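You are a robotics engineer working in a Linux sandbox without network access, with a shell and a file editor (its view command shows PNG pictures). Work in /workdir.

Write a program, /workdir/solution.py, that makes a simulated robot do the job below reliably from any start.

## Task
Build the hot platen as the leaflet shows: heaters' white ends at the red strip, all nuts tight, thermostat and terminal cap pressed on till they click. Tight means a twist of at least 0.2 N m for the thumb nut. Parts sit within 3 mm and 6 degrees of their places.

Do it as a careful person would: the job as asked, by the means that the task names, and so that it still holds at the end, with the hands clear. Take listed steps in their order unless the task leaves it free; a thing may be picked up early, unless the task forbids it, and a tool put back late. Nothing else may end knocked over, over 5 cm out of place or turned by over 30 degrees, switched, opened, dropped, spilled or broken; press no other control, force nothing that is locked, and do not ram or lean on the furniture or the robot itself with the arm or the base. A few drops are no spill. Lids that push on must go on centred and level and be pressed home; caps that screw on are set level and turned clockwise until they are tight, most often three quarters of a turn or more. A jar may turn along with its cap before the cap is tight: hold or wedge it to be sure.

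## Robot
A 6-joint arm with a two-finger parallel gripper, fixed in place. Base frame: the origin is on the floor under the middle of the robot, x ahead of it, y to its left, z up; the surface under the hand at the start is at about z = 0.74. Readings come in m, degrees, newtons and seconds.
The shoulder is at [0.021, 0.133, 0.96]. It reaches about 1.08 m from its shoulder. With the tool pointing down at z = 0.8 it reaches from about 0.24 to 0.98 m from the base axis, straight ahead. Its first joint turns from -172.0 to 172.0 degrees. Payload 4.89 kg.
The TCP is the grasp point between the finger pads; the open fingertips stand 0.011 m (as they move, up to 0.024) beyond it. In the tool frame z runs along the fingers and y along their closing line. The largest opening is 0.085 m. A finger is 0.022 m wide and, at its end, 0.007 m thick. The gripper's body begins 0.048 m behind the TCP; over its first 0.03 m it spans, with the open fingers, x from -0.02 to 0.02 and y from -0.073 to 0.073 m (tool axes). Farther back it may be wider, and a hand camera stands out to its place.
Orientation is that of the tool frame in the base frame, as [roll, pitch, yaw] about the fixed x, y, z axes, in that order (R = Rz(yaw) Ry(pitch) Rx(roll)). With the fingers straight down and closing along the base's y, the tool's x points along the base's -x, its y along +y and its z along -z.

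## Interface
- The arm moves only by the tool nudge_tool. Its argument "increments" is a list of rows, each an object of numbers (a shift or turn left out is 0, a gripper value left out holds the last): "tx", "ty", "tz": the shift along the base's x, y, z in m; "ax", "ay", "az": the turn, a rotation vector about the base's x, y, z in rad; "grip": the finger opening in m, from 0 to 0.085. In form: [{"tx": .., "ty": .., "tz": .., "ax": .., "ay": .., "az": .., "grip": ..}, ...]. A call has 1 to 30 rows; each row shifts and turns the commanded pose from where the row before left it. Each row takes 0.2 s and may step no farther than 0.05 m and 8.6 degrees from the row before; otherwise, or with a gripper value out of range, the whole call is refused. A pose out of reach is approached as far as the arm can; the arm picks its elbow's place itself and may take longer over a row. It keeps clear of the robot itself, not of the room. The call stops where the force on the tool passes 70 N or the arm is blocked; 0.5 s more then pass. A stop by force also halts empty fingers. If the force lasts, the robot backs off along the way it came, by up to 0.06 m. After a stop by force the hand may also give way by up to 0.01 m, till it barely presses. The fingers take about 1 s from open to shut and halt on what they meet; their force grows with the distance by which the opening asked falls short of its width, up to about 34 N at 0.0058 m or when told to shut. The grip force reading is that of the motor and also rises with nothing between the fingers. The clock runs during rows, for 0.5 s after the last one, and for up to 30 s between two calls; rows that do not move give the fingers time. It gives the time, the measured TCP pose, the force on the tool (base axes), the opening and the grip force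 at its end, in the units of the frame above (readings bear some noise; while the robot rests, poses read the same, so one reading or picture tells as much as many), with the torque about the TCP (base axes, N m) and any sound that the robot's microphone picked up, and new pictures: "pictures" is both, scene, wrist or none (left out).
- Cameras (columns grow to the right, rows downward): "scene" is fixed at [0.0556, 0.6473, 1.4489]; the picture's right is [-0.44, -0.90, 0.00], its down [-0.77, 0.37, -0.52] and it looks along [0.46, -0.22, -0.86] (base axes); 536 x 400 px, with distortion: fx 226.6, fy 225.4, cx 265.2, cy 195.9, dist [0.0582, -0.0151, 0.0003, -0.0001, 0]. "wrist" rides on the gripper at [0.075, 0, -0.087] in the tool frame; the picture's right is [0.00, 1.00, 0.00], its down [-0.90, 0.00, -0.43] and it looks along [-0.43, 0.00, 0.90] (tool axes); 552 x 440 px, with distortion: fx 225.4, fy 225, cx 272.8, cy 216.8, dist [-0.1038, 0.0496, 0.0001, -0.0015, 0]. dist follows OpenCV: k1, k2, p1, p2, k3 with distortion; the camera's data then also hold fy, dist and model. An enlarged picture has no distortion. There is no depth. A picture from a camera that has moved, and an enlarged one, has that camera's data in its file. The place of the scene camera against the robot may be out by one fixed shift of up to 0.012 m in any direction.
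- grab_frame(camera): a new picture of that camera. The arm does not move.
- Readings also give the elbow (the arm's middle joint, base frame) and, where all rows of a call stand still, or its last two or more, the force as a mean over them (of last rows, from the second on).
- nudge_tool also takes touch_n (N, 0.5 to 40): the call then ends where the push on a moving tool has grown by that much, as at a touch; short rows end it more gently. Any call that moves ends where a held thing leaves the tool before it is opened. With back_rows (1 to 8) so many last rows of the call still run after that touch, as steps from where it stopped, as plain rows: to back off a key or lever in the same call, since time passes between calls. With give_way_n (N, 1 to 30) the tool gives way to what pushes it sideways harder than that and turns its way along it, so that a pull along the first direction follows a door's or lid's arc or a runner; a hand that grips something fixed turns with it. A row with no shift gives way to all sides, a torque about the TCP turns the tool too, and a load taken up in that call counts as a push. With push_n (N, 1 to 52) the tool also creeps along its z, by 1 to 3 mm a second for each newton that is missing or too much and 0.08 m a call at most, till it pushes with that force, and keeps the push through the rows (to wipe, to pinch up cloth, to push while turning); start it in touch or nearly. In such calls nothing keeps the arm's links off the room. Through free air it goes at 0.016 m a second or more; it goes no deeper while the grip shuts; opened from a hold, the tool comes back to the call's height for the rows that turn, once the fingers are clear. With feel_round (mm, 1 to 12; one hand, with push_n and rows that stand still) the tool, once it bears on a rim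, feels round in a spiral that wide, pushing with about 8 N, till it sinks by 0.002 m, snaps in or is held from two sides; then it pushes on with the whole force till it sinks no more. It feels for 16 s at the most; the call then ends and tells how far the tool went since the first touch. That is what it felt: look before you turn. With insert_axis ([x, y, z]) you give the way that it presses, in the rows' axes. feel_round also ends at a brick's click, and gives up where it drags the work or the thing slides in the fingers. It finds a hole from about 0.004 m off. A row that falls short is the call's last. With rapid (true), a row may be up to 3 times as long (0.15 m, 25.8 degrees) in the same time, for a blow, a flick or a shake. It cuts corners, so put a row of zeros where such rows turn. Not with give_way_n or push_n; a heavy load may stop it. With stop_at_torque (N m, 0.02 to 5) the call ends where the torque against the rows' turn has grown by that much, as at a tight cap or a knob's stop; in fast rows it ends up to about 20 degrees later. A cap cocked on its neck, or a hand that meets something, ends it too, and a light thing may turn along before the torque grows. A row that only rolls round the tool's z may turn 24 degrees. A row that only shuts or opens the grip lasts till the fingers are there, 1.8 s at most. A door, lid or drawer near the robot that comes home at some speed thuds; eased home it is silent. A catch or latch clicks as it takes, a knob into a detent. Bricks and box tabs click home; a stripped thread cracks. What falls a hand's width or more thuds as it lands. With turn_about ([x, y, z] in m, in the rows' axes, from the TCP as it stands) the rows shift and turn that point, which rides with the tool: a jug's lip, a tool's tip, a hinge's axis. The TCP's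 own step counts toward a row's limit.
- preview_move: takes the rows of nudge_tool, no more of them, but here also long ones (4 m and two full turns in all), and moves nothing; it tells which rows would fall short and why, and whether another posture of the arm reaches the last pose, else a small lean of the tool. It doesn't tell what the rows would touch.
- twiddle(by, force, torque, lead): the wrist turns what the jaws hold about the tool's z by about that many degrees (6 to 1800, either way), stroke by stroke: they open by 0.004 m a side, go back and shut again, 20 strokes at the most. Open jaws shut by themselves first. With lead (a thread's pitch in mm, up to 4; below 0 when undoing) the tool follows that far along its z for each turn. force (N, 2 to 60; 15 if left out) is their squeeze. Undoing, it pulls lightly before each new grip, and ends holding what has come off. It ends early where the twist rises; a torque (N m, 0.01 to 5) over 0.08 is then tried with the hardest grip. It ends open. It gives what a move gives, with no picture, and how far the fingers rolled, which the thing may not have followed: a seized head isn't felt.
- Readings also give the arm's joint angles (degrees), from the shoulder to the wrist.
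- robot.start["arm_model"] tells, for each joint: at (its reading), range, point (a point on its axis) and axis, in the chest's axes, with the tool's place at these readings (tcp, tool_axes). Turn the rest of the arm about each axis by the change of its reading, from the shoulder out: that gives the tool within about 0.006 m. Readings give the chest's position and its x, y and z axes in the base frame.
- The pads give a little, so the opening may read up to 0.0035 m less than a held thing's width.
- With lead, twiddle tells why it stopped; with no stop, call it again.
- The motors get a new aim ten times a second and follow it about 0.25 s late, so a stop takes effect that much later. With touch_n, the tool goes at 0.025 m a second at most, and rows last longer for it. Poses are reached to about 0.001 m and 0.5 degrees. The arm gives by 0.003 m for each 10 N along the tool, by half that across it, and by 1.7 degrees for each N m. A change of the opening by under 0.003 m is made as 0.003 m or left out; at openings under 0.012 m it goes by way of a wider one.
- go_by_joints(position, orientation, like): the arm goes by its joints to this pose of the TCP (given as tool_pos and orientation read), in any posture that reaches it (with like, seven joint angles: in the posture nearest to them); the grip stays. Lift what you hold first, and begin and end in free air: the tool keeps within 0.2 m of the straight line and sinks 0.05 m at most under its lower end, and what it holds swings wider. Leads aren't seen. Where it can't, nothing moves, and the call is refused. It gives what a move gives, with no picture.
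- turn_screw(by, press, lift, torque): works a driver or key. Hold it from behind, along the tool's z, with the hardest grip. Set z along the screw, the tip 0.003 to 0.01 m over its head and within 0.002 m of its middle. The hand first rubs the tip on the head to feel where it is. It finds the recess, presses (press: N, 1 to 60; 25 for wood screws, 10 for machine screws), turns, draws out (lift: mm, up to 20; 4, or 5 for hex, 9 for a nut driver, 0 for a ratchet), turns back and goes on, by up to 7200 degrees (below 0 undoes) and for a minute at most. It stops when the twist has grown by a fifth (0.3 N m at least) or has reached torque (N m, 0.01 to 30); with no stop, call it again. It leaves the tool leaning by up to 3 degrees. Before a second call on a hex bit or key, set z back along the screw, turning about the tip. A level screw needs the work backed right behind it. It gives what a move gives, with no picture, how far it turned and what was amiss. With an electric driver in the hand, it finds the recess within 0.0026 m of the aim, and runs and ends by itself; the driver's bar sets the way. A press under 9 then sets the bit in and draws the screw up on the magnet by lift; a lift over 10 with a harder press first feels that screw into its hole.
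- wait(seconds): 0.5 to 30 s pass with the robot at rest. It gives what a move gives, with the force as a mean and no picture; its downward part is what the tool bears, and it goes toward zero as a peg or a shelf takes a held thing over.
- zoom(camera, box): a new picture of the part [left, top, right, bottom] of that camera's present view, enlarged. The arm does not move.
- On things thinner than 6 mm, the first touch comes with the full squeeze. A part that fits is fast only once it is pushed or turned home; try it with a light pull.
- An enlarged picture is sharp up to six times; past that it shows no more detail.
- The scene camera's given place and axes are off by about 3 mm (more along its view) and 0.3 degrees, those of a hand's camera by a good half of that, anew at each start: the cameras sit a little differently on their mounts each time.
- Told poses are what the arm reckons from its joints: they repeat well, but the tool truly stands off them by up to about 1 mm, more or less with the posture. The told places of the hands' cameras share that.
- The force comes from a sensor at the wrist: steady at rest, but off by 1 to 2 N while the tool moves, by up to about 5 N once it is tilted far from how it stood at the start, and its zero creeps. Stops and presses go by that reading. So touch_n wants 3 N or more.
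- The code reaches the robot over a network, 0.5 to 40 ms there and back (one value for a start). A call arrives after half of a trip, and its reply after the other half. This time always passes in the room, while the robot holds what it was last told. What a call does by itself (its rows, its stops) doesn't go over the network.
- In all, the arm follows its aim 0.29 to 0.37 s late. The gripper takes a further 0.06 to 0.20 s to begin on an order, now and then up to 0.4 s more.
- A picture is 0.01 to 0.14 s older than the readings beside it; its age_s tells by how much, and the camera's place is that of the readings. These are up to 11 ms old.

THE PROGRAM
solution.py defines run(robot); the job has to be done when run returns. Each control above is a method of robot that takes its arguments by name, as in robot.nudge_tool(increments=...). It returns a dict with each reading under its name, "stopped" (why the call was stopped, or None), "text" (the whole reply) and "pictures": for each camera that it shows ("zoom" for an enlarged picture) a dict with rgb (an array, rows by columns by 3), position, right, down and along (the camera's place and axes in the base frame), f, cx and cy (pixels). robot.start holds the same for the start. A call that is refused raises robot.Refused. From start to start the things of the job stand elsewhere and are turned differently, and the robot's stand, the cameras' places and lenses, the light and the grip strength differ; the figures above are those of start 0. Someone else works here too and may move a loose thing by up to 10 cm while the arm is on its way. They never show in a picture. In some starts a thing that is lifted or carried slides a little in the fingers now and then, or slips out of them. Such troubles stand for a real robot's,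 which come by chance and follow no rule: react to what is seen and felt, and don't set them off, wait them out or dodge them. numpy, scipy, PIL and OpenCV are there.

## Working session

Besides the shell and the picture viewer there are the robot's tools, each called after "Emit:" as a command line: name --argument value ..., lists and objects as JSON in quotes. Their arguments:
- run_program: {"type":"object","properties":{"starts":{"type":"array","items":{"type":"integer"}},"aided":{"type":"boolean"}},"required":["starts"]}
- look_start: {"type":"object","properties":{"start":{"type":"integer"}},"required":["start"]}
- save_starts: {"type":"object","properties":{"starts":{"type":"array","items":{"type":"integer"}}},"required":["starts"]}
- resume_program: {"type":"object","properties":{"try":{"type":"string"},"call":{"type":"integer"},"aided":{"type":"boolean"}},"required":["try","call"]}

Start 0 reads:
clock: 0.0
tool_pos: [0.5054, 0.2687, 1.0751]
orientation: [-179.9, 0.0, -180.0]
force: [0.0, 0.0, 0.0]
moment: [0.0, 0.0, 0.0]
gripper_width: 0.0851
grip_force: 0.1
joint angles: [16.2, 2.3, 0.0, 97.6, 99.9, 90.1, 16.2]
elbow: [0.074, 0.011, 1.3851]
chest position: [0.0, 0.0, 0.9599]
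chest axes: [[1.0, 0.0, 0.0], [0.0, 1.0, 0.0], [0.0, 0.0, 1.0]]
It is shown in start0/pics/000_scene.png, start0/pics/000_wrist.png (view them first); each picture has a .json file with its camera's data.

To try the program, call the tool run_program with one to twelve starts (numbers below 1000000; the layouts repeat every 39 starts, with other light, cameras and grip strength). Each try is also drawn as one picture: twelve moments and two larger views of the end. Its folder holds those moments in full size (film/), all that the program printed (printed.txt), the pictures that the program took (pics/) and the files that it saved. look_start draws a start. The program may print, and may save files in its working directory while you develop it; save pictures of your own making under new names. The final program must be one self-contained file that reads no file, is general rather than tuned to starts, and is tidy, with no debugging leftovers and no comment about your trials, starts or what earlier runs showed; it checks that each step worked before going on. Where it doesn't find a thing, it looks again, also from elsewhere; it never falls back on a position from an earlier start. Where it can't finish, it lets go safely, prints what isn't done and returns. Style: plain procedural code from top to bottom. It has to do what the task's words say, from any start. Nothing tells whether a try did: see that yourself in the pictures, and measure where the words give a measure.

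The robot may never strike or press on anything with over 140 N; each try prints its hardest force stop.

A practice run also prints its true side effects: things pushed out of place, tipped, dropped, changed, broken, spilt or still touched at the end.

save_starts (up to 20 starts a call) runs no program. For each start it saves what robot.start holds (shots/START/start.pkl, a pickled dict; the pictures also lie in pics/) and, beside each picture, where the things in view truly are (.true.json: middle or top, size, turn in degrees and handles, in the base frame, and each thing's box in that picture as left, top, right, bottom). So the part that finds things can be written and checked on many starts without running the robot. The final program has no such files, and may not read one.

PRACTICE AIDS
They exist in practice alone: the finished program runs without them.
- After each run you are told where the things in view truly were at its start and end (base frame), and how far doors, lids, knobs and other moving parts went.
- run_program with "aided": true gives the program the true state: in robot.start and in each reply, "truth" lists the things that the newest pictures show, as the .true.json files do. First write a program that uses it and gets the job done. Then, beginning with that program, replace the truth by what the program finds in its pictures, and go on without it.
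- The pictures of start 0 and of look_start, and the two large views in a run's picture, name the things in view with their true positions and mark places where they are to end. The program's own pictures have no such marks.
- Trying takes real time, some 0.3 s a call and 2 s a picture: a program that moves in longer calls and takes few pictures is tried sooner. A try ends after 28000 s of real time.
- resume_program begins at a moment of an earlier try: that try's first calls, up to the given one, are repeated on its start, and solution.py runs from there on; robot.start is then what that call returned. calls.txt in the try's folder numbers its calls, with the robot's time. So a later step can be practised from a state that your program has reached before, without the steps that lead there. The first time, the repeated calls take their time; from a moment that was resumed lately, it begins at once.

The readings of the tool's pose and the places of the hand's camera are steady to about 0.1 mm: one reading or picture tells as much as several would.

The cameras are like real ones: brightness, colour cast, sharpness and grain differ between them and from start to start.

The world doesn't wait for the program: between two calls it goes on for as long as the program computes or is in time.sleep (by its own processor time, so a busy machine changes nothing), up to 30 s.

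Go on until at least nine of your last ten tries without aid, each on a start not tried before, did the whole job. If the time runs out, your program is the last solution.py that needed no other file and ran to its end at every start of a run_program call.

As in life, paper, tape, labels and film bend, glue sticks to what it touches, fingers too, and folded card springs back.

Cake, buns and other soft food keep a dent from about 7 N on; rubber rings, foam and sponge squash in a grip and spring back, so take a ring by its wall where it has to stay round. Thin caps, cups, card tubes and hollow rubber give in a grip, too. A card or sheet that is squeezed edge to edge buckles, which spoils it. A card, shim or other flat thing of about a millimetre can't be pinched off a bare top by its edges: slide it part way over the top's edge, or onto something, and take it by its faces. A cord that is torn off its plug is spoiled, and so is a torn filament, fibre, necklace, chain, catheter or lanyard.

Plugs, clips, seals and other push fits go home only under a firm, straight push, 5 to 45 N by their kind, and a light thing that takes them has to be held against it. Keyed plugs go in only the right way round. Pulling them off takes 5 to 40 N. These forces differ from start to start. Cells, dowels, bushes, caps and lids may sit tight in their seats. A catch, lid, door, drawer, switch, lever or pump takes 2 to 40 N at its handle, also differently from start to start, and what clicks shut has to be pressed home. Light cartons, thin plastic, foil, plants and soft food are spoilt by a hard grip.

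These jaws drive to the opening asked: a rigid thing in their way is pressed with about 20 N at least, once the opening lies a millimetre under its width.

```bash
cd /workdir; ls -laR . | head -50; cat start0/pics/*.json; nproc; free -g; python3 -c "import cv2, scipy, numpy, sys; print(cv2.__version__, scipy.__version__, numpy.__version__, sys.version)"; pip list 2>/dev/null
```

```text
.:
total 16
drwxr-xr-x  4 agent agent 4096 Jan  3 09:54 .
drwxr-xr-x 22 root  root  4096 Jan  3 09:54 ..
drwxr-xr-x  2 agent agent 4096 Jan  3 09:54 pics
drwxr-xr-x  3 agent agent 4096 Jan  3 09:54 start0

./pics:
total 8
drwxr-xr-x 2 agent agent 4096 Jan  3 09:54 .
drwxr-xr-x 4 agent agent 4096 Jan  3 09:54 ..

./start0:
total 12
drwxr-xr-x 3 agent agent 4096 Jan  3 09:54 .
drwxr-xr-x 4 agent agent 4096 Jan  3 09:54 ..
drwxr-xr-x 2 agent agent 4096 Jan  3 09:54 pics

./start0/pics:
total 736
drwxr-xr-x 2 agent agent   4096 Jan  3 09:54 .
drwxr-xr-x 3 agent agent   4096 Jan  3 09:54 ..
-rw-r--r-- 1 agent agent    277 Jan  1  1970 000_scene.json
-rw-r--r-- 1 agent agent 352392 Jan  1  1970 000_scene.png
-rw-r--r-- 1 agent agent    271 Jan  1  1970 000_wrist.json
-rw-r--r-- 1 agent agent 378422 Jan  1  1970 000_wrist.png
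{"position": [0.0556, 0.6473, 1.4489], "right": [-0.4357, -0.9001, 0.0], "down": [-0.7714, 0.3733, -0.5154], "along": [0.4639, -0.2245, -0.857], "f": 226.6, "cx": 265.2, "cy": 195.9, "fy": 225.4, "dist": [0.0582, -0.0151, 0.0003, -0.0001, 0], "model": "radial", "age_s": 0.088}{"position": [0.4309, 0.2692, 1.1631], "right": [-0.0021, 1.0, -0.0014], "down": [0.9029, 0.0024, 0.43], "along": [0.43, -0.0004, -0.9029], "f": 225.4, "cx": 272.8, "cy": 216.8, "fy": 225.0, "dist": [-0.1038, 0.0496, 0.0001, -0.0015, 0], "model": "radial", "age_s": 0.11}2
               total        used        free      shared  buff/cache   available
Mem:               3           0           3           0           0           3
Swap:              0           0           0
4.12.0 1.16.1 2.3.5 3.13.15 (main, Aug  5 2026, 12:25:43) [GCC 15.3.0]
```

View /workdir/start0/pics/000_scene.png

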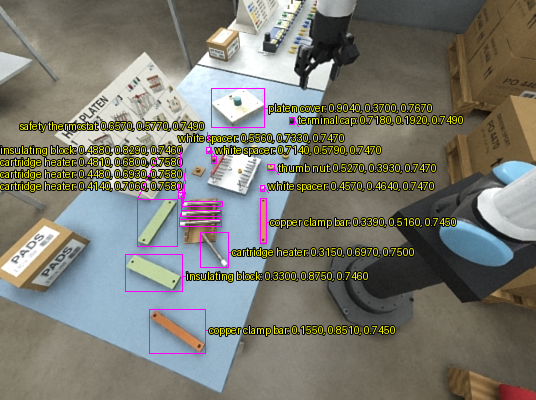

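View /workdir/start0/pics/000_wrist.png

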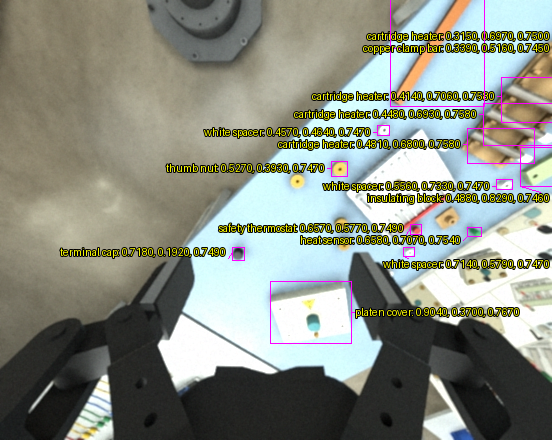

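Emit:
save_starts --starts '[0,1,2,3,4,5,6,7,8,9,10,11,12,13,14,15,16,17,18,19]'

```text
shots/0: start.pkl, pics/000_scene.true.json, pics/000_wrist.true.json
shots/1: start.pkl, pics/000_scene.true.json, pics/000_wrist.true.json
shots/2: start.pkl, pics/000_scene.true.json, pics/000_wrist.true.json
shots/3: start.pkl, pics/000_scene.true.json, pics/000_wrist.true.json
shots/4: start.pkl, pics/000_scene.true.json, pics/000_wrist.true.json
shots/5: start.pkl, pics/000_scene.true.json, pics/000_wrist.true.json
shots/6: start.pkl, pics/000_scene.true.json, pics/000_wrist.true.json
shots/7: start.pkl, pics/000_scene.true.json, pics/000_wrist.true.json
shots/8: start.pkl, pics/000_scene.true.json, pics/000_wrist.true.json
shots/9: start.pkl, pics/000_scene.true.json, pics/000_wrist.true.json
shots/10: start.pkl, pics/000_scene.true.json, pics/000_wrist.true.json
shots/11: start.pkl, pics/000_scene.true.json, pics/000_wrist.true.json
shots/12: start.pkl, pics/000_scene.true.json, pics/000_wrist.true.json
shots/13: start.pkl, pics/000_scene.true.json, pics/000_wrist.true.json
shots/14: start.pkl, pics/000_scene.true.json, pics/000_wrist.true.json
shots/15: start.pkl, pics/000_scene.true.json, pics/000_wrist.true.json
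shots/16: start.pkl, pics/000_scene.true.json, pics/000_wrist.true.json
shots/17: start.pkl, pics/000_scene.true.json, pics/000_wrist.true.json
shots/18: start.pkl, pics/000_scene.true.json, pics/000_wrist.true.json
shots/19: start.pkl, pics/000_scene.true.json, pics/000_wrist.true.json
```

Emit:
look_start --start 1

```text
clock: 0.0
tool_pos: [0.5461, 0.1306, 1.0492]
orientation: [-179.9, 0.0, -179.9]
force: [0.0, 0.0, 0.0]
moment: [0.0, 0.0, 0.0]
gripper_width: 0.0851
grip_force: 0.2
joint angles: [-0.4, 0.6, 0.0, 103.2, 103.9, 90.1, -0.4]
elbow: [0.065, 0.0073, 1.3852]
chest position: [0.0, -0.0, 0.96]
chest axes: [[1.0, 0.0004, 0.0], [-0.0004, 1.0, 0.0], [0.0, 0.0, 1.0]]
pictures: runs/002_start1/pics/000_scene.png, runs/002_start1/pics/000_wrist.png
```

```bash
cd /workdir; ls -R shots/0 runs; cat shots/0/pics/000_scene.true.json; echo; cat shots/0/pics/000_wrist.true.json; python3 -c "
import pickle
d=pickle.load(open('shots/0/start.pkl','rb'))
for k,v in d.items():
    if k=='pictures':
        for c,p in v.items():
            print(c,{a:(b.shape if hasattr(b,'shape') and b.ndim==3 else b) for a,b in p.items()})
    else: print(k,v)
"
```

```text
runs:
002_start1

runs/002_start1:
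pics

runs/002_start1/pics:
000_scene.json
000_scene.png
000_wrist.json
000_wrist.png

shots/0:
pics
start.pkl

shots/0/pics:
000_scene.json
000_scene.png
000_scene.true.json
000_wrist.json
000_wrist.png
000_wrist.true.json
{"time_s": 0.0, "things": [{"name": "cartridge heater", "centre": [0.315, 0.697, 0.75], "size": [0.012, 0.13, 0.012], "yaw": 104.0, "tilt": 4, "foot_top_z": [0.74, 0.761], "box": [200, 232, 228, 267]}, {"name": "cartridge heater", "centre": [0.414, 0.706, 0.758], "size": [0.012, 0.13, 0.012], "yaw": -22.0, "tilt": 0, "foot_top_z": [0.752, 0.764], "box": [179, 219, 221, 226]}, {"name": "cartridge heater", "centre": [0.448, 0.693, 0.758], "size": [0.012, 0.13, 0.012], "yaw": -22.0, "tilt": 0, "foot_top_z": [0.752, 0.764], "box": [181, 210, 221, 216]}, {"name": "cartridge heater", "centre": [0.481, 0.68, 0.758], "size": [0.012, 0.13, 0.012], "yaw": -22.0, "tilt": 0, "foot_top_z": [0.752, 0.764], "box": [181, 201, 222, 206]}, {"name": "heat sensor", "centre": [0.658, 0.707, 0.754], "size": [0.013, 0.013, 0.029], "yaw": 56.0, "tilt": 0, "foot_top_z": [0.74, 0.769]}, {"name": "copper clamp bar", "centre": [0.155, 0.851, 0.745], "size": [0.162, 0.018, 0.01], "yaw": 36.0, "tilt": 0, "foot_top_z": [0.74, 0.75], "box": [149, 309, 205, 353]}, {"name": "insulating block", "centre": [0.488, 0.829, 0.746], "size": [0.162, 0.038, 0.012], "yaw": -46.0, "tilt": 0, "foot_top_z": [0.74, 0.752], "box": [137, 199, 177, 246]}, {"name": "copper clamp bar", "centre": [0.339, 0.516, 0.745], "size": [0.162, 0.018, 0.01], "yaw": 154.0, "tilt": 0, "foot_top_z": [0.74, 0.75], "box": [260, 198, 266, 243]}, {"name": "insulating block", "centre": [0.33, 0.875, 0.746], "size": [0.162, 0.038, 0.012], "yaw": 41.0, "tilt": 0, "foot_top_z": [0.74, 0.752], "box": [125, 254, 182, 291]}, {"name":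 "platen cover", "centre": [0.904, 0.37, 0.767], "size": [0.18, 0.16, 0.055], "yaw": -76.0, "tilt": 0, "foot_top_z": [0.74, 0.795], "box": [211, 88, 264, 127]}, {"name": "white spacer", "centre": [0.457, 0.464, 0.747], "size": [0.016, 0.016, 0.014], "yaw": 151.0, "tilt": 0, "foot_top_z": [0.74, 0.754], "box": [260, 185, 264, 191]}, {"name": "white spacer", "centre": [0.556, 0.733, 0.747], "size": [0.016, 0.016, 0.014], "yaw": 144.0, "tilt": 0, "foot_top_z": [0.74, 0.754], "box": [178, 192, 184, 198]}, {"name": "white spacer", "centre": [0.714, 0.579, 0.747], "size": [0.016, 0.016, 0.014], "yaw": -91.0, "tilt": 0, "foot_top_z": [0.74, 0.754], "box": [206, 147, 211, 153]}, {"name": "safety thermostat", "centre": [0.657, 0.577, 0.749], "size": [0.016, 0.016, 0.018], "yaw": -93.0, "tilt": 0, "foot_top_z": [0.74, 0.758], "box": [211, 156, 216, 163]}, {"name": "terminal cap", "centre": [0.718, 0.192, 0.749], "size": [0.024, 0.024, 0.018], "yaw": -112.0, "tilt": 0, "foot_top_z": [0.74, 0.758], "box": [289, 117, 294, 124]}, {"name": "thumb nut", "centre": [0.527, 0.393, 0.747], "size": [0.025, 0.025, 0.015], "yaw": 17.0, "tilt": 0, "foot_top_z": [0.74, 0.755], "box": [267, 164, 274, 170]}]}
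{"time_s": 0.0, "things": [{"name": "cartridge heater", "centre": [0.315, 0.697, 0.75], "size": [0.012, 0.13, 0.012], "yaw": 104.0, "tilt": 4, "foot_top_z": [0.74, 0.761], "box": [553, -6, 586, 75]}, {"name": "cartridge heater", "centre": [0.414, 0.706, 0.758], "size": [0.012, 0.13, 0.012], "yaw": -22.0, "tilt": 0, "foot_top_z": [0.752, 0.764], "box": [501, 77, 568, 122]}, {"name": "cartridge heater", "centre": [0.448, 0.693, 0.758], "size": [0.012, 0.13, 0.012], "yaw": -22.0, "tilt": 0, "foot_top_z": [0.752, 0.764], "box": [483, 103, 558, 145]}, {"name": "cartridge heater", "centre": [0.481, 0.68, 0.758], "size": [0.012, 0.13, 0.012], "yaw": -22.0, "tilt": 0, "foot_top_z": [0.752, 0.764], "box": [467, 128, 534, 163]}, {"name": "heat sensor", "centre": [0.658, 0.707, 0.754], "size": [0.013, 0.013, 0.029], "yaw": 56.0, "tilt": 0, "foot_top_z": [0.74, 0.769], "box": [467, 227, 481, 236]}, {"name": "copper clamp bar", "centre": [0.155, 0.851, 0.745], "size": [0.162, 0.018, 0.01], "yaw": 36.0, "tilt": 0, "foot_top_z": [0.74, 0.75]}, {"name": "insulating block", "centre": [0.488, 0.829, 0.746], "size": [0.162, 0.038, 0.012], "yaw": -46.0, "tilt": 0, "foot_top_z": [0.74, 0.752], "box": [520, 147, 560, 186]}, {"name": "copper clamp bar", "centre": [0.339, 0.516, 0.745], "size": [0.162, 0.018, 0.01], "yaw": 154.0, "tilt": 0, "foot_top_z": [0.74, 0.75], "box": [390, -18, 484, 106]}, {"name": "insulating block", "centre": [0.33, 0.875, 0.746], "size": [0.162, 0.038, 0.012], "yaw": 41.0, "tilt": 0, "foot_top_z": [0.74, 0.752]}, {"name": "platen cover", "centre": [0.904, 0.37, 0.767], "size": [0.18, 0.16, 0.055], "yaw": -76.0, "tilt": 0, "foot_top_z": [0.74, 0.795], "box": [270, 281, 351, 343]}, {"name": "white spacer", "centre": [0.457, 0.464, 0.747], "size": [0.016, 0.016, 0.014],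 "yaw": 151.0, "tilt": 0, "foot_top_z": [0.74, 0.754], "box": [377, 125, 389, 135]}, {"name": "white spacer", "centre": [0.556, 0.733, 0.747], "size": [0.016, 0.016, 0.014], "yaw": 144.0, "tilt": 0, "foot_top_z": [0.74, 0.754], "box": [496, 179, 512, 189]}, {"name": "white spacer", "centre": [0.714, 0.579, 0.747], "size": [0.016, 0.016, 0.014], "yaw": -91.0, "tilt": 0, "foot_top_z": [0.74, 0.754], "box": [403, 247, 414, 256]}, {"name": "safety thermostat", "centre": [0.657, 0.577, 0.749], "size": [0.016, 0.016, 0.018], "yaw": -93.0, "tilt": 0, "foot_top_z": [0.74, 0.758], "box": [410, 224, 421, 234]}, {"name": "terminal cap", "centre": [0.718, 0.192, 0.749], "size": [0.024, 0.024, 0.018], "yaw": -112.0, "tilt": 0, "foot_top_z": [0.74, 0.758], "box": [232, 247, 244, 260]}, {"name": "thumb nut", "centre": [0.527, 0.393, 0.747], "size": [0.025, 0.025, 0.015], "yaw": 17.0, "tilt": 0, "foot_top_z": [0.74, 0.755], "box": [331, 161, 347, 176]}]}stopped None
text clock: 0.0
tool_pos: [0.5054, 0.2687, 1.0751]
orientation: [-179.9, 0.0, -180.0]
force: [0.0, 0.0, 0.0]
moment: [0.0, 0.0, 0.0]
gripper_width: 0.0851
grip_force: 0.1
joint angles: [16.2, 2.3, 0.0, 97.6, 99.9, 90.1, 16.2]
elbow: [0.074, 0.011, 1.3851]
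chest position: [0.0, 0.0, 0.9599]
chest axes: [[1.0, 0.0, 0.0], [0.0, 1.0, 0.0], [0.0, 0.0, 1.0]]
clock 0.0
tool_pos [0.5054, 0.2687, 1.0751]
orientation [-179.9, 0.0, -180.0]
force [0.0, 0.0, 0.0]
moment [0.0, 0.0, 0.0]
gripper_width 0.0851
grip_force 0.1
joint angles [16.2, 2.3, 0.0, 97.6, 99.9, 90.1, 16.2]
elbow [0.074, 0.011, 1.3851]
chest position [0.0, 0.0, 0.9599]
chest axes [[1.0, 0.0, 0.0], [0.0, 1.0, 0.0], [0.0, 0.0, 1.0]]
scene {'position': array([0.0556, 0.6473, 1.4489]), 'right': array([-0.4357, -0.9001,  0.    ]), 'down': array([-0.7714,  0.3733, -0.5154]), 'along': array([ 0.4639, -0.2245, -0.857 ]), 'f': 226.6, 'cx': 265.2, 'cy': 195.9, 'fy': 225.4, 'dist': array([ 0.0582, -0.0151,  0.0003, -0.0001,  0.    ]), 'model': 'radial', 'age_s': 0.088, 'rgb': (400, 536, 3)}
wrist {'position': array([0.4309, 0.2692, 1.1631]), 'right': array([-0.0021,  1.    , -0.0014]), 'down': array([0.9029, 0.0024, 0.43  ]), 'along': array([ 4.300e-01, -4.000e-04, -9.029e-01]), 'f': 225.4, 'cx': 272.8, 'cy': 216.8, 'fy': 225.0, 'dist': array([-1.038e-01,  4.960e-02,  1.000e-04, -1.500e-03,  0.000e+00]), 'model': 'radial', 'age_s': 0.11, 'rgb': (440, 552, 3)}
arm_model {'at': [16.23, 2.28, 0.0, 97.63, 99.87, 90.09, 16.22], 'range': [[-170.0, 170.0], [-95.0, 112.0], [0.0, 0.0], [2.0, 164.0], [-66.0, 273.0], [-170.0, 170.0], [-175.0, 175.0]], 'point': [[0.06, 0.0, 0.0], [0.0214, 0.1325, 0.0], [0.0214, 0.1325, 0.0], [0.0743, 0.0114, 0.4247], [0.445, 0.1194, 0.3572], [0.4095, 0.2413, 0.3572], [0.5055, 0.2691, 0.2572]], 'axis': [[0.0, 0.0, 1.0], [-0.2795, 0.9601, 0.0], [0.0, 0.0, 0.0], [-0.2795, 0.9601, 0.0], [0.2795, -0.9601, 0.0], [-0.9601, -0.2795, 0.0007], [-0.0002, -0.0018, -1.0]], 'slides': [False, False, False, False, False, False, False], 'tcp': [0.5055, 0.2688, 0.1151], 'tool_axes':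 [[-1.0, -0.0003, 0.0002], [-0.0003, 1.0, -0.0018], [-0.0002, -0.0018, -1.0]]}
```

View /workdir/runs/002_start1/pics/000_scene.png

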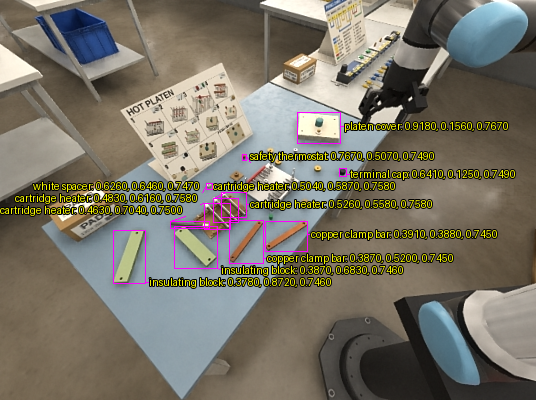

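```bash
cd /workdir; cat > solution.py <<'EOF'
import numpy as np
from PIL import Image
def run(robot):
    print(robot.start.keys())
    print(robot.start.get('truth'))
    for i,b in enumerate([(115,55,255,185),(120,60,205,125),(170,60,255,125),(130,110,215,180),(175,95,260,165),(210,140,350,240)]):
        r=robot.zoom(camera='scene',box=list(b))
        p=r['pictures']['zoom']
        print(r['text'], {k:(v if k!='rgb' else v.shape) for k,v in p.items()})
        Image.fromarray(p['rgb']).save('z%d.png'%i)
EOF
```

```text
(no output)
```

Emit:
run_program --starts '[1]' --aided true

```text
start 1: the program ran to its end; ended at 1 s after 6 calls; force stops 0; side effects: none; picture: runs/003_start1/film.png
truly, at the start (base frame, m): cartridge heater middle [0.463, 0.704, 0.75], turned -179.0 degrees; cartridge heater middle [0.483, 0.616, 0.758], turned -53.0 degrees; cartridge heater middle [0.504, 0.587, 0.758], turned -53.0 degrees; cartridge heater middle [0.526, 0.558, 0.758], turned -53.0 degrees; heat sensor middle [0.457, 0.433, 0.754], turned 39.0 degrees; copper clamp bar middle [0.387, 0.52, 0.745], turned -39.0 degrees; insulating block middle [0.387, 0.683, 0.746], turned 41.0 degrees; copper clamp bar middle [0.391, 0.388, 0.745], turned 119.0 degrees; insulating block middle [0.378, 0.872, 0.746], turned 175.0 degrees; platen cover middle [0.918, 0.156, 0.767], turned 75.0 degrees; white spacer middle [0.781, 0.286, 0.747], turned 84.0 degrees; white spacer middle [0.769, 0.441, 0.747], turned -165.0 degrees; white spacer middle [0.626, 0.646, 0.747], turned -113.0 degrees; white spacer middle [0.726, 0.277, 0.747], turned 42.0 degrees; safety thermostat middle [0.767, 0.507, 0.749], turned -173.0 degrees; terminal cap middle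 [0.641, 0.125, 0.749], turned 9.0 degrees
truly, at the end (base frame, m): cartridge heater middle [0.463, 0.704, 0.75], turned -179.0 degrees; cartridge heater middle [0.483, 0.616, 0.758], turned -53.0 degrees; cartridge heater middle [0.504, 0.587, 0.758], turned -53.0 degrees; cartridge heater middle [0.526, 0.558, 0.758], turned -53.0 degrees; heat sensor middle [0.457, 0.433, 0.754], turned 39.0 degrees; copper clamp bar middle [0.387, 0.52, 0.745], turned -39.0 degrees; insulating block middle [0.387, 0.683, 0.746], turned 41.0 degrees; copper clamp bar middle [0.391, 0.388, 0.745], turned 119.0 degrees; insulating block middle [0.378, 0.872, 0.746], turned 175.0 degrees; platen cover middle [0.918, 0.156, 0.767], turned 75.0 degrees; white spacer middle [0.781, 0.286, 0.747], turned 84.0 degrees; white spacer middle [0.769, 0.441, 0.747], turned -165.0 degrees; white spacer middle [0.626, 0.646, 0.747], turned -113.0 degrees; white spacer middle [0.726, 0.277, 0.747], turned 42.0 degrees; safety thermostat middle [0.767, 0.507, 0.749], turned -173.0 degrees; terminal cap middle [0.641, 0.125, 0.749], turned 9.0 degrees
, 0.441, 0.747], 'size': [0.016, 0.016, 0.014], 'yaw': -165.0, 'tilt': 0, 'foot_top_z': [0.74, 0.754]}, {'name': 'white spacer', 'centre': [0.626, 0.646, 0.747], 'size': [0.016, 0.016, 0.014], 'yaw': -113.0, 'tilt': 0, 'foot_top_z': [0.74, 0.754]}, {'name': 'white spacer', 'centre': [0.726, 0.277, 0.747], 'size': [0.016, 0.016, 0.014], 'yaw': 42.0, 'tilt': 0, 'foot_top_z': [0.74, 0.754]}, {'name': 'safety thermostat', 'centre': [0.767, 0.507, 0.749], 'size': [0.016, 0.016, 0.018], 'yaw': -173.0, 'tilt': 0, 'foot_top_z': [0.74, 0.758]}, {'name': 'terminal cap', 'centre': [0.641, 0.125, 0.749], 'size': [0.024, 0.024, 0.018], 'yaw': 9.0, 'tilt': 0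, 'foot_top_z': [0.74, 0.758]}]
3.08 times; it has an f, cx and cy of its own {'position': array([0.057 , 0.4992, 1.4495]), 'right': array([-0.1137, -0.9935,  0.    ]), 'down': array([-0.8006,  0.0917, -0.5921]), 'along': array([ 0.5883, -0.0673, -0.8059]), 'f': 725.4, 'cx': 510.0, 'cy': 428.6, 'age_s': 0.051, 'rgb': (396, 536, 3)}
6.16 times; it has an f, cx and cy of its own {'position': array([0.057 , 0.4992, 1.4495]), 'right': array([-0.1137, -0.9935,  0.    ]), 'down': array([-0.8006,  0.0917, -0.5921]), 'along': array([ 0.5883, -0.0673, -0.8059]), 'f': 1449.9, 'cx': 886.5, 'cy': 825.0, 'age_s': 0.051, 'rgb': (396, 536, 3)}
6.19 times; it has an f, cx and cy of its own {'position': array([0.057 , 0.4992, 1.4495]), 'right': array([-0.1137, -0.9935,  0.    ]), 'down': array([-0.8006,  0.0917, -0.5921]), 'along': array([ 0.5883, -0.0673, -0.8059]), 'f': 1457.2, 'cx': 589.6, 'cy': 831.1, 'age_s': 0.038, 'rgb': (396, 536, 3)}
5.67 times; it has an f, cx and cy of its own {'position': array([0.057 , 0.4992, 1.4495]), 'right': array([-0.1137, -0.9935,  0.    ]), 'down': array([-0.8006,  0.0917, -0.5921]), 'along': array([ 0.5883, -0.0673, -0.8059]), 'f': 1334.3, 'cx': 785.4, 'cy': 484.7, 'age_s': 0.048, 'rgb': (396, 536, 3)}
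5.68 times; it has an f, cx and cy of its own {'position': array([0.057 , 0.4992, 1.4495]), 'right': array([-0.1137, -0.9935,  0.    ]), 'down': array([-0.8006,  0.0917, -0.5921]), 'along': array([ 0.5883, -0.0673, -0.8059]), 'f': 1337.4, 'cx': 536.5, 'cy': 570.7, 'age_s': 0.025, 'rgb': (396, 536, 3)}
3.85 times; it has an f, cx and cy of its own {'position': array([0.057 , 0.4992, 1.4495]), 'right': array([-0.1137, -0.9935,  0.    ]), 'down': array([-0.8006,  0.0917, -0.5921]), 'along': array([ 0.5883, -0.0673, -0.8059]), 'f': 906.5, 'cx': 211.8, 'cy': 220.4, 'age_s': 0.036, 'rgb': (396, 536, 3)}
```

```bash
cd /workdir; ls -R runs/003_start1; cat runs/003_start1/calls.txt
```

```text
runs/003_start1:
calls.txt
film
film.png
pics
printed.txt
solution.py
z0.png
z1.png
z2.png
z3.png
z4.png
z5.png

runs/003_start1/film:
00_0s.png
01_0s.png
02_0s.png
03_0s.png
04_0s.png
05_0s.png
06_1s.png
07_1s.png
08_1s.png
09_1s.png
10_1s.png
11_1s.png

runs/003_start1/pics:
000_scene.json
000_scene.png
000_wrist.json
000_wrist.png
001_zoom.json
001_zoom.png
002_zoom.json
002_zoom.png
003_zoom.json
003_zoom.png
004_zoom.json
004_zoom.png
005_zoom.json
005_zoom.png
006_zoom.json
006_zoom.png
1 0.0 s zoom
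2 0.1 s zoom
3 0.2 s zoom
4 0.4 s zoom
5 0.5 s zoom
6 0.6 s zoom
```

View /workdir/runs/003_start1/z0.png

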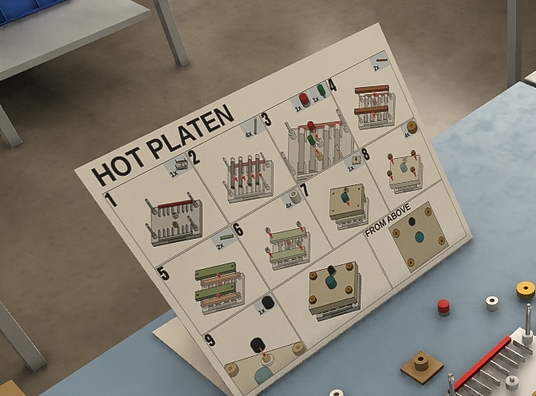

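View /workdir/runs/003_start1/z5.png

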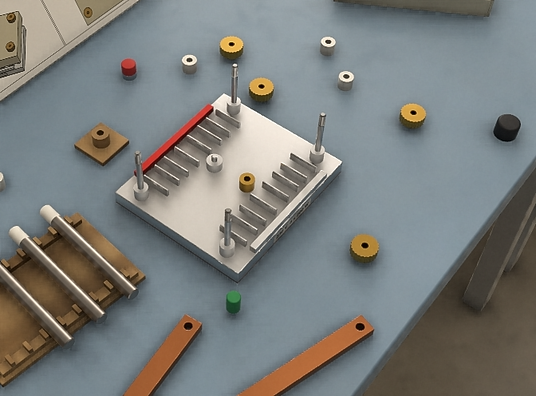

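View /workdir/runs/003_start1/film.png

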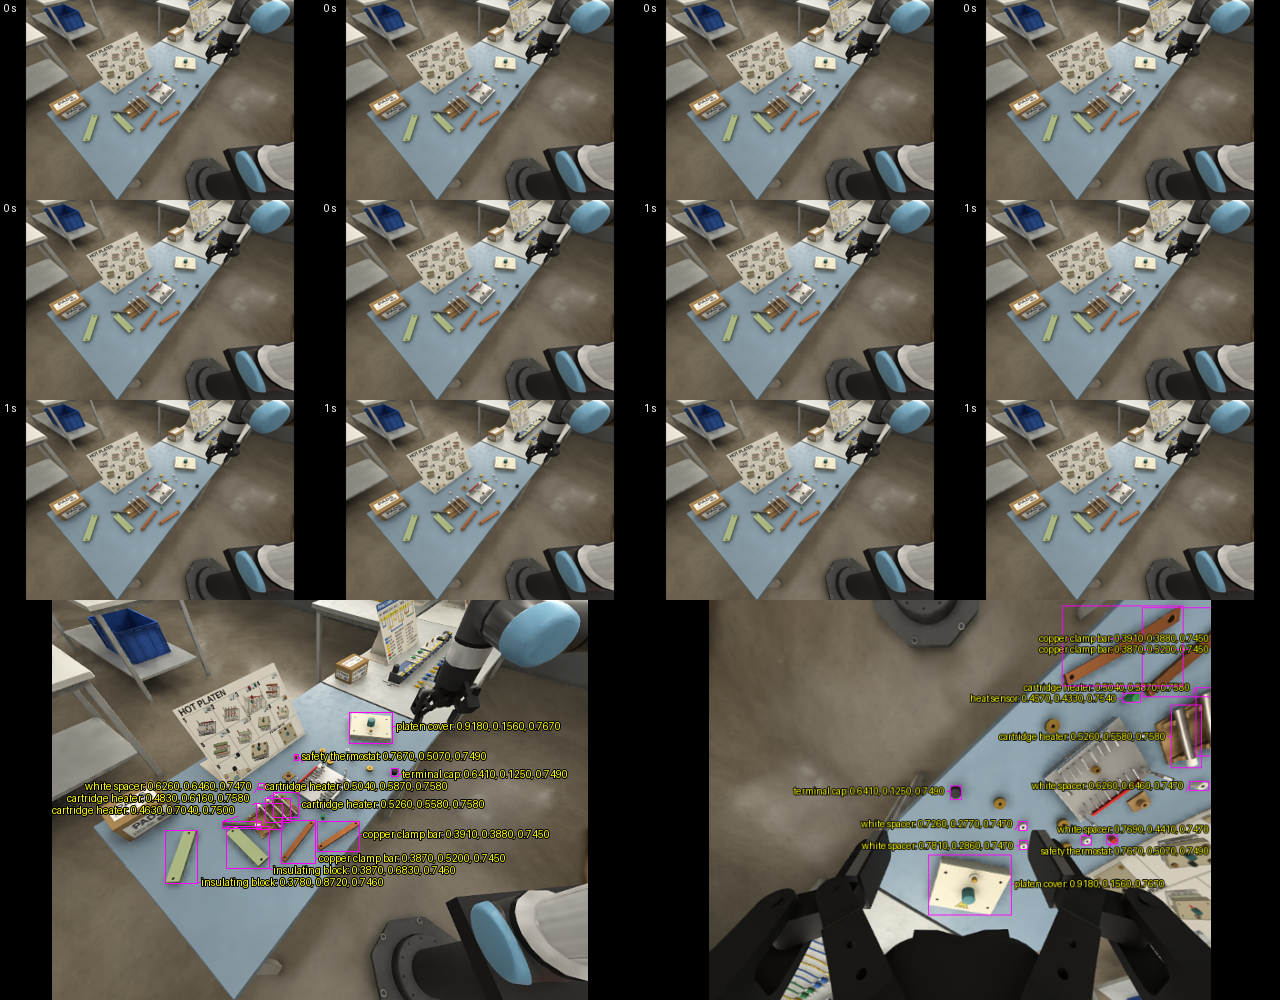

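```bash
cd /workdir; cat > geo.py <<'EOF'
import numpy as np, json, cv2
from PIL import Image
def load(path):
    c=json.load(open(path.replace('.png','.json')))
    for k in ('position','right','down','along'): c[k]=np.array(c[k],float)
    c['rgb']=np.array(Image.open(path).convert('RGB'))
    return c
def ray(c,u,v):
    fy=c.get('fy',c['f'])
    if c.get('dist') is not None:
        K=np.array([[c['f'],0,c['cx']],[0,fy,c['cy']],[0,0,1]])
        x,y=cv2.undistortPoints(np.array([[[u,v]]],float),K,np.array(c['dist'],float))[0,0]
    else:
        x,y=(u-c['cx'])/c['f'],(v-c['cy'])/fy
    return c['along']+x*c['right']+y*c['down']
def onz(c,u,v,z):
    d=ray(c,u,v); return c['position']+d*(z-c['position'][2])/d[2]
def proj(c,P):
    P=np.asarray(P,float)-c['position']
    x=P@c['right']/(P@c['along']); y=P@c['down']/(P@c['along'])
    if c.get('dist') is not None:
        k1,k2,p1,p2,k3=c['dist']; r2=x*x+y*y; s=1+k1*r2+k2*r2*r2+k3*r2**3
        x,y=x*s+2*p1*x*y+p2*(r2+2*x*x), y*s+p1*(r2+2*y*y)+2*p2*x*y
    return np.stack([c['cx']+c['f']*x,c['cy']+c.get('fy',c['f'])*y],-1)
def tri(obs):
    A=np.zeros((3,3));b=np.zeros(3)
    for c,u,v in obs:
        d=ray(c,u,v);d/=np.linalg.norm(d);M=np.eye(3)-np.outer(d,d);A+=M;b+=M@c['position']
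    return np.linalg.solve(A,b)
EOF
python3 -c "
from geo import *
c=load('runs/003_start1/pics/001_zoom.png')
print(onz(c,238,396,.74),onz(c,470,240,.74), onz(c,153,330,.74))
for z in (.85,.9,.95,1.0): print(z,onz(c,75,168,z),onz(c,378,22,z))
c=load('runs/003_start1/pics/006_zoom.png')
print([onz(c,u,v,.755) for u,v in [(116,193),(225,94),(342,163),(238,272)]])
print(onz(c,102,145,.745))
"
```

```text
[0.66418667 0.77334107 0.74      ] [0.93057062 0.45963307 0.74      ] [0.79355237 0.89939987 0.74      ]
0.85 [1.0111439  1.00000086 0.85      ] [1.39474841 0.57772186 0.85      ]
0.9 [0.93156559 0.95823265 0.9       ] [1.2831764  0.57117291 0.9       ]
0.95 [0.85198728 0.91646443 0.95      ] [1.17160439 0.56462397 0.95      ]
1.0 [0.77240898 0.87469622 1.        ] [1.06003238 0.55807502 1.        ]
[array([0.60741112, 0.52997868, 0.755     ]), array([0.72743799, 0.40841652, 0.755     ]), array([0.6197739 , 0.30415432, 0.755     ]), array([0.50321337, 0.42409677, 0.755     ])]
[0.679577   0.54148071 0.745     ]
```

```bash
cd /workdir; cat > lib0.py <<'EOF'
import numpy as np, cv2
from scipy.spatial.transform import Rotation as Rot
from PIL import Image
S={}
def rot(r): return Rot.from_euler('xyz',r['orientation'],degrees=True).as_matrix()
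def note(r):
    S['r']=r; S['p']=np.array(r['tool_pos'],float); S['R']=rot(r); return r
def down(yaw,tilt=0):
    """yaw: direction in which camera looks horizontally (deg); tilt>0 leans the tool's z that way"""
    R0=np.diag([-1.,1,-1])
    return Rot.from_euler('z',yaw,degrees=True).as_matrix()@Rot.from_euler('y',-tilt,degrees=True).as_matrix()@R0
def rows_to(p,R,grip=None,step=0.045,p0=None,R0=None):
    p0=S['p'] if p0 is None else p0; R0=S['R'] if R0 is None else R0
    d=np.array(p,float)-p0; w=Rot.from_matrix(R@R0.T).as_rotvec()
    n=max(1,int(np.ceil(max(np.linalg.norm(d)/step,np.degrees(np.linalg.norm(w))/8))))
    row=dict(tx=d[0]/n,ty=d[1]/n,tz=d[2]/n,ax=w[0]/n,ay=w[1]/n,az=w[2]/n)
    if grip is not None: row['grip']=grip
    return [dict(row) for _ in range(n)]
def go(robot,p,R,grip=None,step=0.045,**k):
    rows=rows_to(p,R,grip,step)
    while rows:
        r=note(robot.nudge_tool(increments=rows[:30],**k)); rows=rows[30:]
        if r['stopped']: print('STOPPED',r['stopped']); break
    return r
def proj(c,P):
    P=np.asarray(P,float)-c['position']
    x=P@c['right']/(P@c['along']); y=P@c['down']/(P@c['along'])
    if c.get('dist') is not None:
        k1,k2,p1,p2,k3=c['dist']; r2=x*x+y*y; s=1+k1*r2+k2*r2*r2+k3*r2**3
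        x,y=x*s+2*p1*x*y+p2*(r2+2*x*x), y*s+p1*(r2+2*y*y)+2*p2*x*y
    return np.stack([c['cx']+c['f']*x,c['cy']+c.get('fy',c['f'])*y],-1)
CAM=np.array([0.075,0,-0.087])
def zoom_at(robot,c,P,half,name=None,cam='wrist'):
    u,v=proj(c,P); h,w=c['rgb'].shape[:2]
    hw=half; hh=half*h/w
    box=[max(0,u-hw),max(0,v-hh),min(w,u+hw),min(h,v+hh)]
    r=robot.zoom(camera=cam,box=[int(round(x)) for x in box]); z=r['pictures']['zoom']
    if name: Image.fromarray(z['rgb']).save(name+'.png')
    return z
EOF
cat lib0.py > solution.py; cat >> solution.py <<'EOF'
def run(robot):
    note(robot.start)
    R=down(40.4,15)
    camp=np.array([0.66,0.495,1.10])
    r=go(robot,camp-R@CAM,R,pictures='wrist')
    print(r['text'])
    c=r['pictures']['wrist']
    A=np.array([0.664,0.773,.74]);B=np.array([.931,.460,.74]);U=np.array([.125,.107,.25])
    for j in range(3):
        for i in range(4):
            P=A+(B-A)*(i+.5)/4+U*(0.87-(j+.5)*0.285)
            z=zoom_at(robot,c,P,46)
            Image.fromarray(z['rgb'][::-1,::-1]).save('cell%d.png'%(j*4+i+1))
    R=down(45,0)
    C=np.array([0.614,0.417,0.755])
    for k,(yaw,tilt,h) in enumerate([(45,-25,.25),(45,0,.22),(-45,0,.22),(-45,30,.22),(45,30,.25)]):
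        R=down(yaw,tilt); al=R@np.array([-.43,0,.9])
        r=go(robot,C-al*h-R@CAM,R,pictures='wrist'); print(r['text'])
        c=r['pictures']['wrist']
        zoom_at(robot,c,C,130,'base%d'%k)
        zoom_at(robot,c,C,50,'basec%d'%k)
EOF
```

```text
(no output)
```

Emit:
run_program --starts '[1]' --aided true

```text
start 1: the program ran to its end; ended at 18 s after 28 calls; force stops 0; side effects: none; picture: runs/004_start1/film.png
truly, at the start (base frame, m): cartridge heater middle [0.463, 0.704, 0.75], turned -179.0 degrees; cartridge heater middle [0.483, 0.616, 0.758], turned -53.0 degrees; cartridge heater middle [0.504, 0.587, 0.758], turned -53.0 degrees; cartridge heater middle [0.526, 0.558, 0.758], turned -53.0 degrees; heat sensor middle [0.457, 0.433, 0.754], turned 39.0 degrees; copper clamp bar middle [0.387, 0.52, 0.745], turned -39.0 degrees; insulating block middle [0.387, 0.683, 0.746], turned 41.0 degrees; copper clamp bar middle [0.391, 0.388, 0.745], turned 119.0 degrees; insulating block middle [0.378, 0.872, 0.746], turned 175.0 degrees; platen cover middle [0.918, 0.156, 0.767], turned 75.0 degrees; white spacer middle [0.781, 0.286, 0.747], turned 84.0 degrees; white spacer middle [0.769, 0.441, 0.747], turned -165.0 degrees; white spacer middle [0.626, 0.646, 0.747], turned -113.0 degrees; white spacer middle [0.726, 0.277, 0.747], turned 42.0 degrees; safety thermostat middle [0.767, 0.507, 0.749], turned -173.0 degrees; terminal cap middle [0.641, 0.125, 0.749], turned 9.0 degrees
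truly, at the end (base frame, m): cartridge heater middle [0.463, 0.704, 0.75], turned -179.0 degrees; cartridge heater middle [0.483, 0.616, 0.758], turned -53.0 degrees; cartridge heater middle [0.504, 0.587, 0.758], turned -53.0 degrees; cartridge heater middle [0.526, 0.558, 0.758], turned -53.0 degrees; heat sensor middle [0.457, 0.433, 0.754], turned 39.0 degrees; copper clamp bar middle [0.387, 0.52, 0.745], turned -39.0 degrees; insulating block middle [0.387, 0.683, 0.746], turned 41.0 degrees; copper clamp bar middle [0.391, 0.388, 0.745], turned 119.0 degrees; insulating block middle [0.378, 0.872, 0.746], turned 175.0 degrees; platen cover middle [0.918, 0.156, 0.767], turned 75.0 degrees; white spacer middle [0.781, 0.286, 0.747], turned 84.0 degrees; white spacer middle [0.769, 0.441, 0.747], turned -165.0 degrees; white spacer middle [0.626, 0.646, 0.747], turned -113.0 degrees; white spacer middle [0.726, 0.277, 0.747], turned 42.0 degrees; safety thermostat middle [0.767, 0.507, 0.749], turned -173.0 degrees; thumb nut middle [0.507, 0.304, 0.747], turned -75.0 degrees
.7325, 0.5559, 1.0357]
orientation: [179.8, 15.0, -139.8]
force: [-0.2, 0.0, 0.3]
moment: [-0.04, 0.02, 0.01]
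gripper_width: 0.0851
grip_force: 0.0
joint angles: [29.9, 46.8, 0.0, 44.1, 105.7, 87.1, -10.0]
elbow: [0.325, 0.1612, 1.2511]
joints allow a turn about the tool's z of: [180.0, -160.0]
chest position: [0.0, -0.0, 0.96]
chest axes: [[1.0, 0.0, 0.0], [0.0, 1.0, 0.0], [0.0, 0.0, 1.0]]
clock: 8.0
tool_pos: [0.6342, 0.4385, 0.8932]
orientation: [179.9, -24.9, -135.0]
force: [0.7, -0.9, -0.2]
moment: [0.14, 0.07, -0.09]
gripper_width: 0.0851
grip_force: 0.1
joint angles: [28.9, 52.1, 0.0, 47.9, 75.9, 96.6, -14.7]
elbow: [0.3501, 0.1678, 1.221]
joints allow a turn about the tool's z of: [190.0, -160.0]
chest position: [0.0, -0.0, 0.96]
chest axes: [[1.0, 0.0, 0.0], [0.0, 1.0, 0.0], [0.0, 0.0, 1.0]]
clock: 9.7
tool_pos: [0.6002, 0.4029, 0.866]
orientation: [-179.9, -0.1, -135.1]
force: [-0.3, 0.1, -0.2]
moment: [-0.02, -0.04, 0.0]
gripper_width: 0.0851
grip_force: 0.1
joint angles: [25.3, 32.7, 0.0, 89.7, 122.3, 90.2, -19.6]
elbow: [0.264, 0.1039, 1.318]
joints allow a turn about the tool's z of: [190.0, -150.0]
chest position: [-0.0001, -0.0, 0.96]
chest axes: [[1.0, 0.0, 0.0], [0.0, 1.0, 0.0], [0.0, 0.0, 1.0]]
clock: 13.0
tool_pos: [0.6002, 0.4304, 0.8658]
orientation: [-179.6, -0.1, 135.2]
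force: [0.0, -0.4, -0.1]
moment: [0.05, 0.0, 0.01]
gripper_width: 0.0851
grip_force: 0.1
joint angles: [27.4, 34.8, 0.0, 86.0, 120.3, 90.0, 72.2]
elbow: [0.272, 0.1182, 1.3089]
joints allow a turn about the tool's z of: [100.0, -240.0]
chest position: [0.0, -0.0, 0.96]
chest axes: [[1.0, 0.0, 0.0], [0.0, 1.0, 0.0], [0.0, 0.0, 1.0]]
clock: 14.7
tool_pos: [0.5629, 0.4687, 0.8415]
orientation: [179.8, 30.0, 135.0]
force: [0.2, -1.0, -0.4]
moment: [0.11, 0.01, 0.06]
gripper_width: 0.0851
grip_force: 0.0
joint angles: [41.9, 39.5, 0.0, 88.3, 129.9, 119.9, 86.3]
elbow: [0.2559, 0.1861, 1.288]
joints allow a turn about the tool's z of: [90.0, -260.0]
chest position: [0.0, -0.0, 0.96]
chest axes: [[1.0, 0.0001, 0.0], [-0.0001, 1.0, 0.0], [0.0, 0.0, 1.0]]
clock: 18.0
tool_pos: [0.5446, 0.349, 0.8586]
orientation: [-179.7, 30.2, -135.0]
force: [-0.2, 0.5, 0.9]
moment: [-0.14, 0.06, 0.0]
gripper_width: 0.0851
grip_force: 0.1
joint angles: [17.2, 22.2, 0.0, 125.6, 175.1, 76.7, -24.5]
elbow: [0.211, 0.0541, 1.3539]
joints allow a turn about the tool's z of: [200.0, -150.0]
chest position: [0.0, -0.0001, 0.96]
chest axes: [[1.0, -0.0001, 0.0], [0.0001, 1.0, 0.0], [0.0, 0.0, 1.0]]
```

```bash
cd /workdir; cat > mont.py <<'EOF'
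import sys
from PIL import Image
def mont(out,cols,files,scale=1.0):
    ims=[Image.open(f).convert('RGB') for f in files]
    w=int(max(i.width for i in ims)*scale);h=int(max(i.height for i in ims)*scale)
    rows=(len(ims)+cols-1)//cols
    M=Image.new('RGB',(w*cols,h*rows))
    for k,i in enumerate(ims):
        if scale!=1: i=i.resize((int(i.width*scale),int(i.height*scale)),Image.LANCZOS)
        M.paste(i,(k%cols*w,k//cols*h))
    M.save(out)
if __name__=='__main__':
    mont(sys.argv[1],int(sys.argv[2]),sys.argv[4:],float(sys.argv[3]))
EOF
R=runs/004_start1; python3 mont.py pics/m1.png 2 1 $R/cell{1,2,3,4}.png; python3 mont.py pics/m2.png 2 1 $R/cell{5,6,7,8}.png;python3 mont.py pics/m3.png 2 1 $R/cell{9,10,11,12}.png
```

```text
(no output)
```

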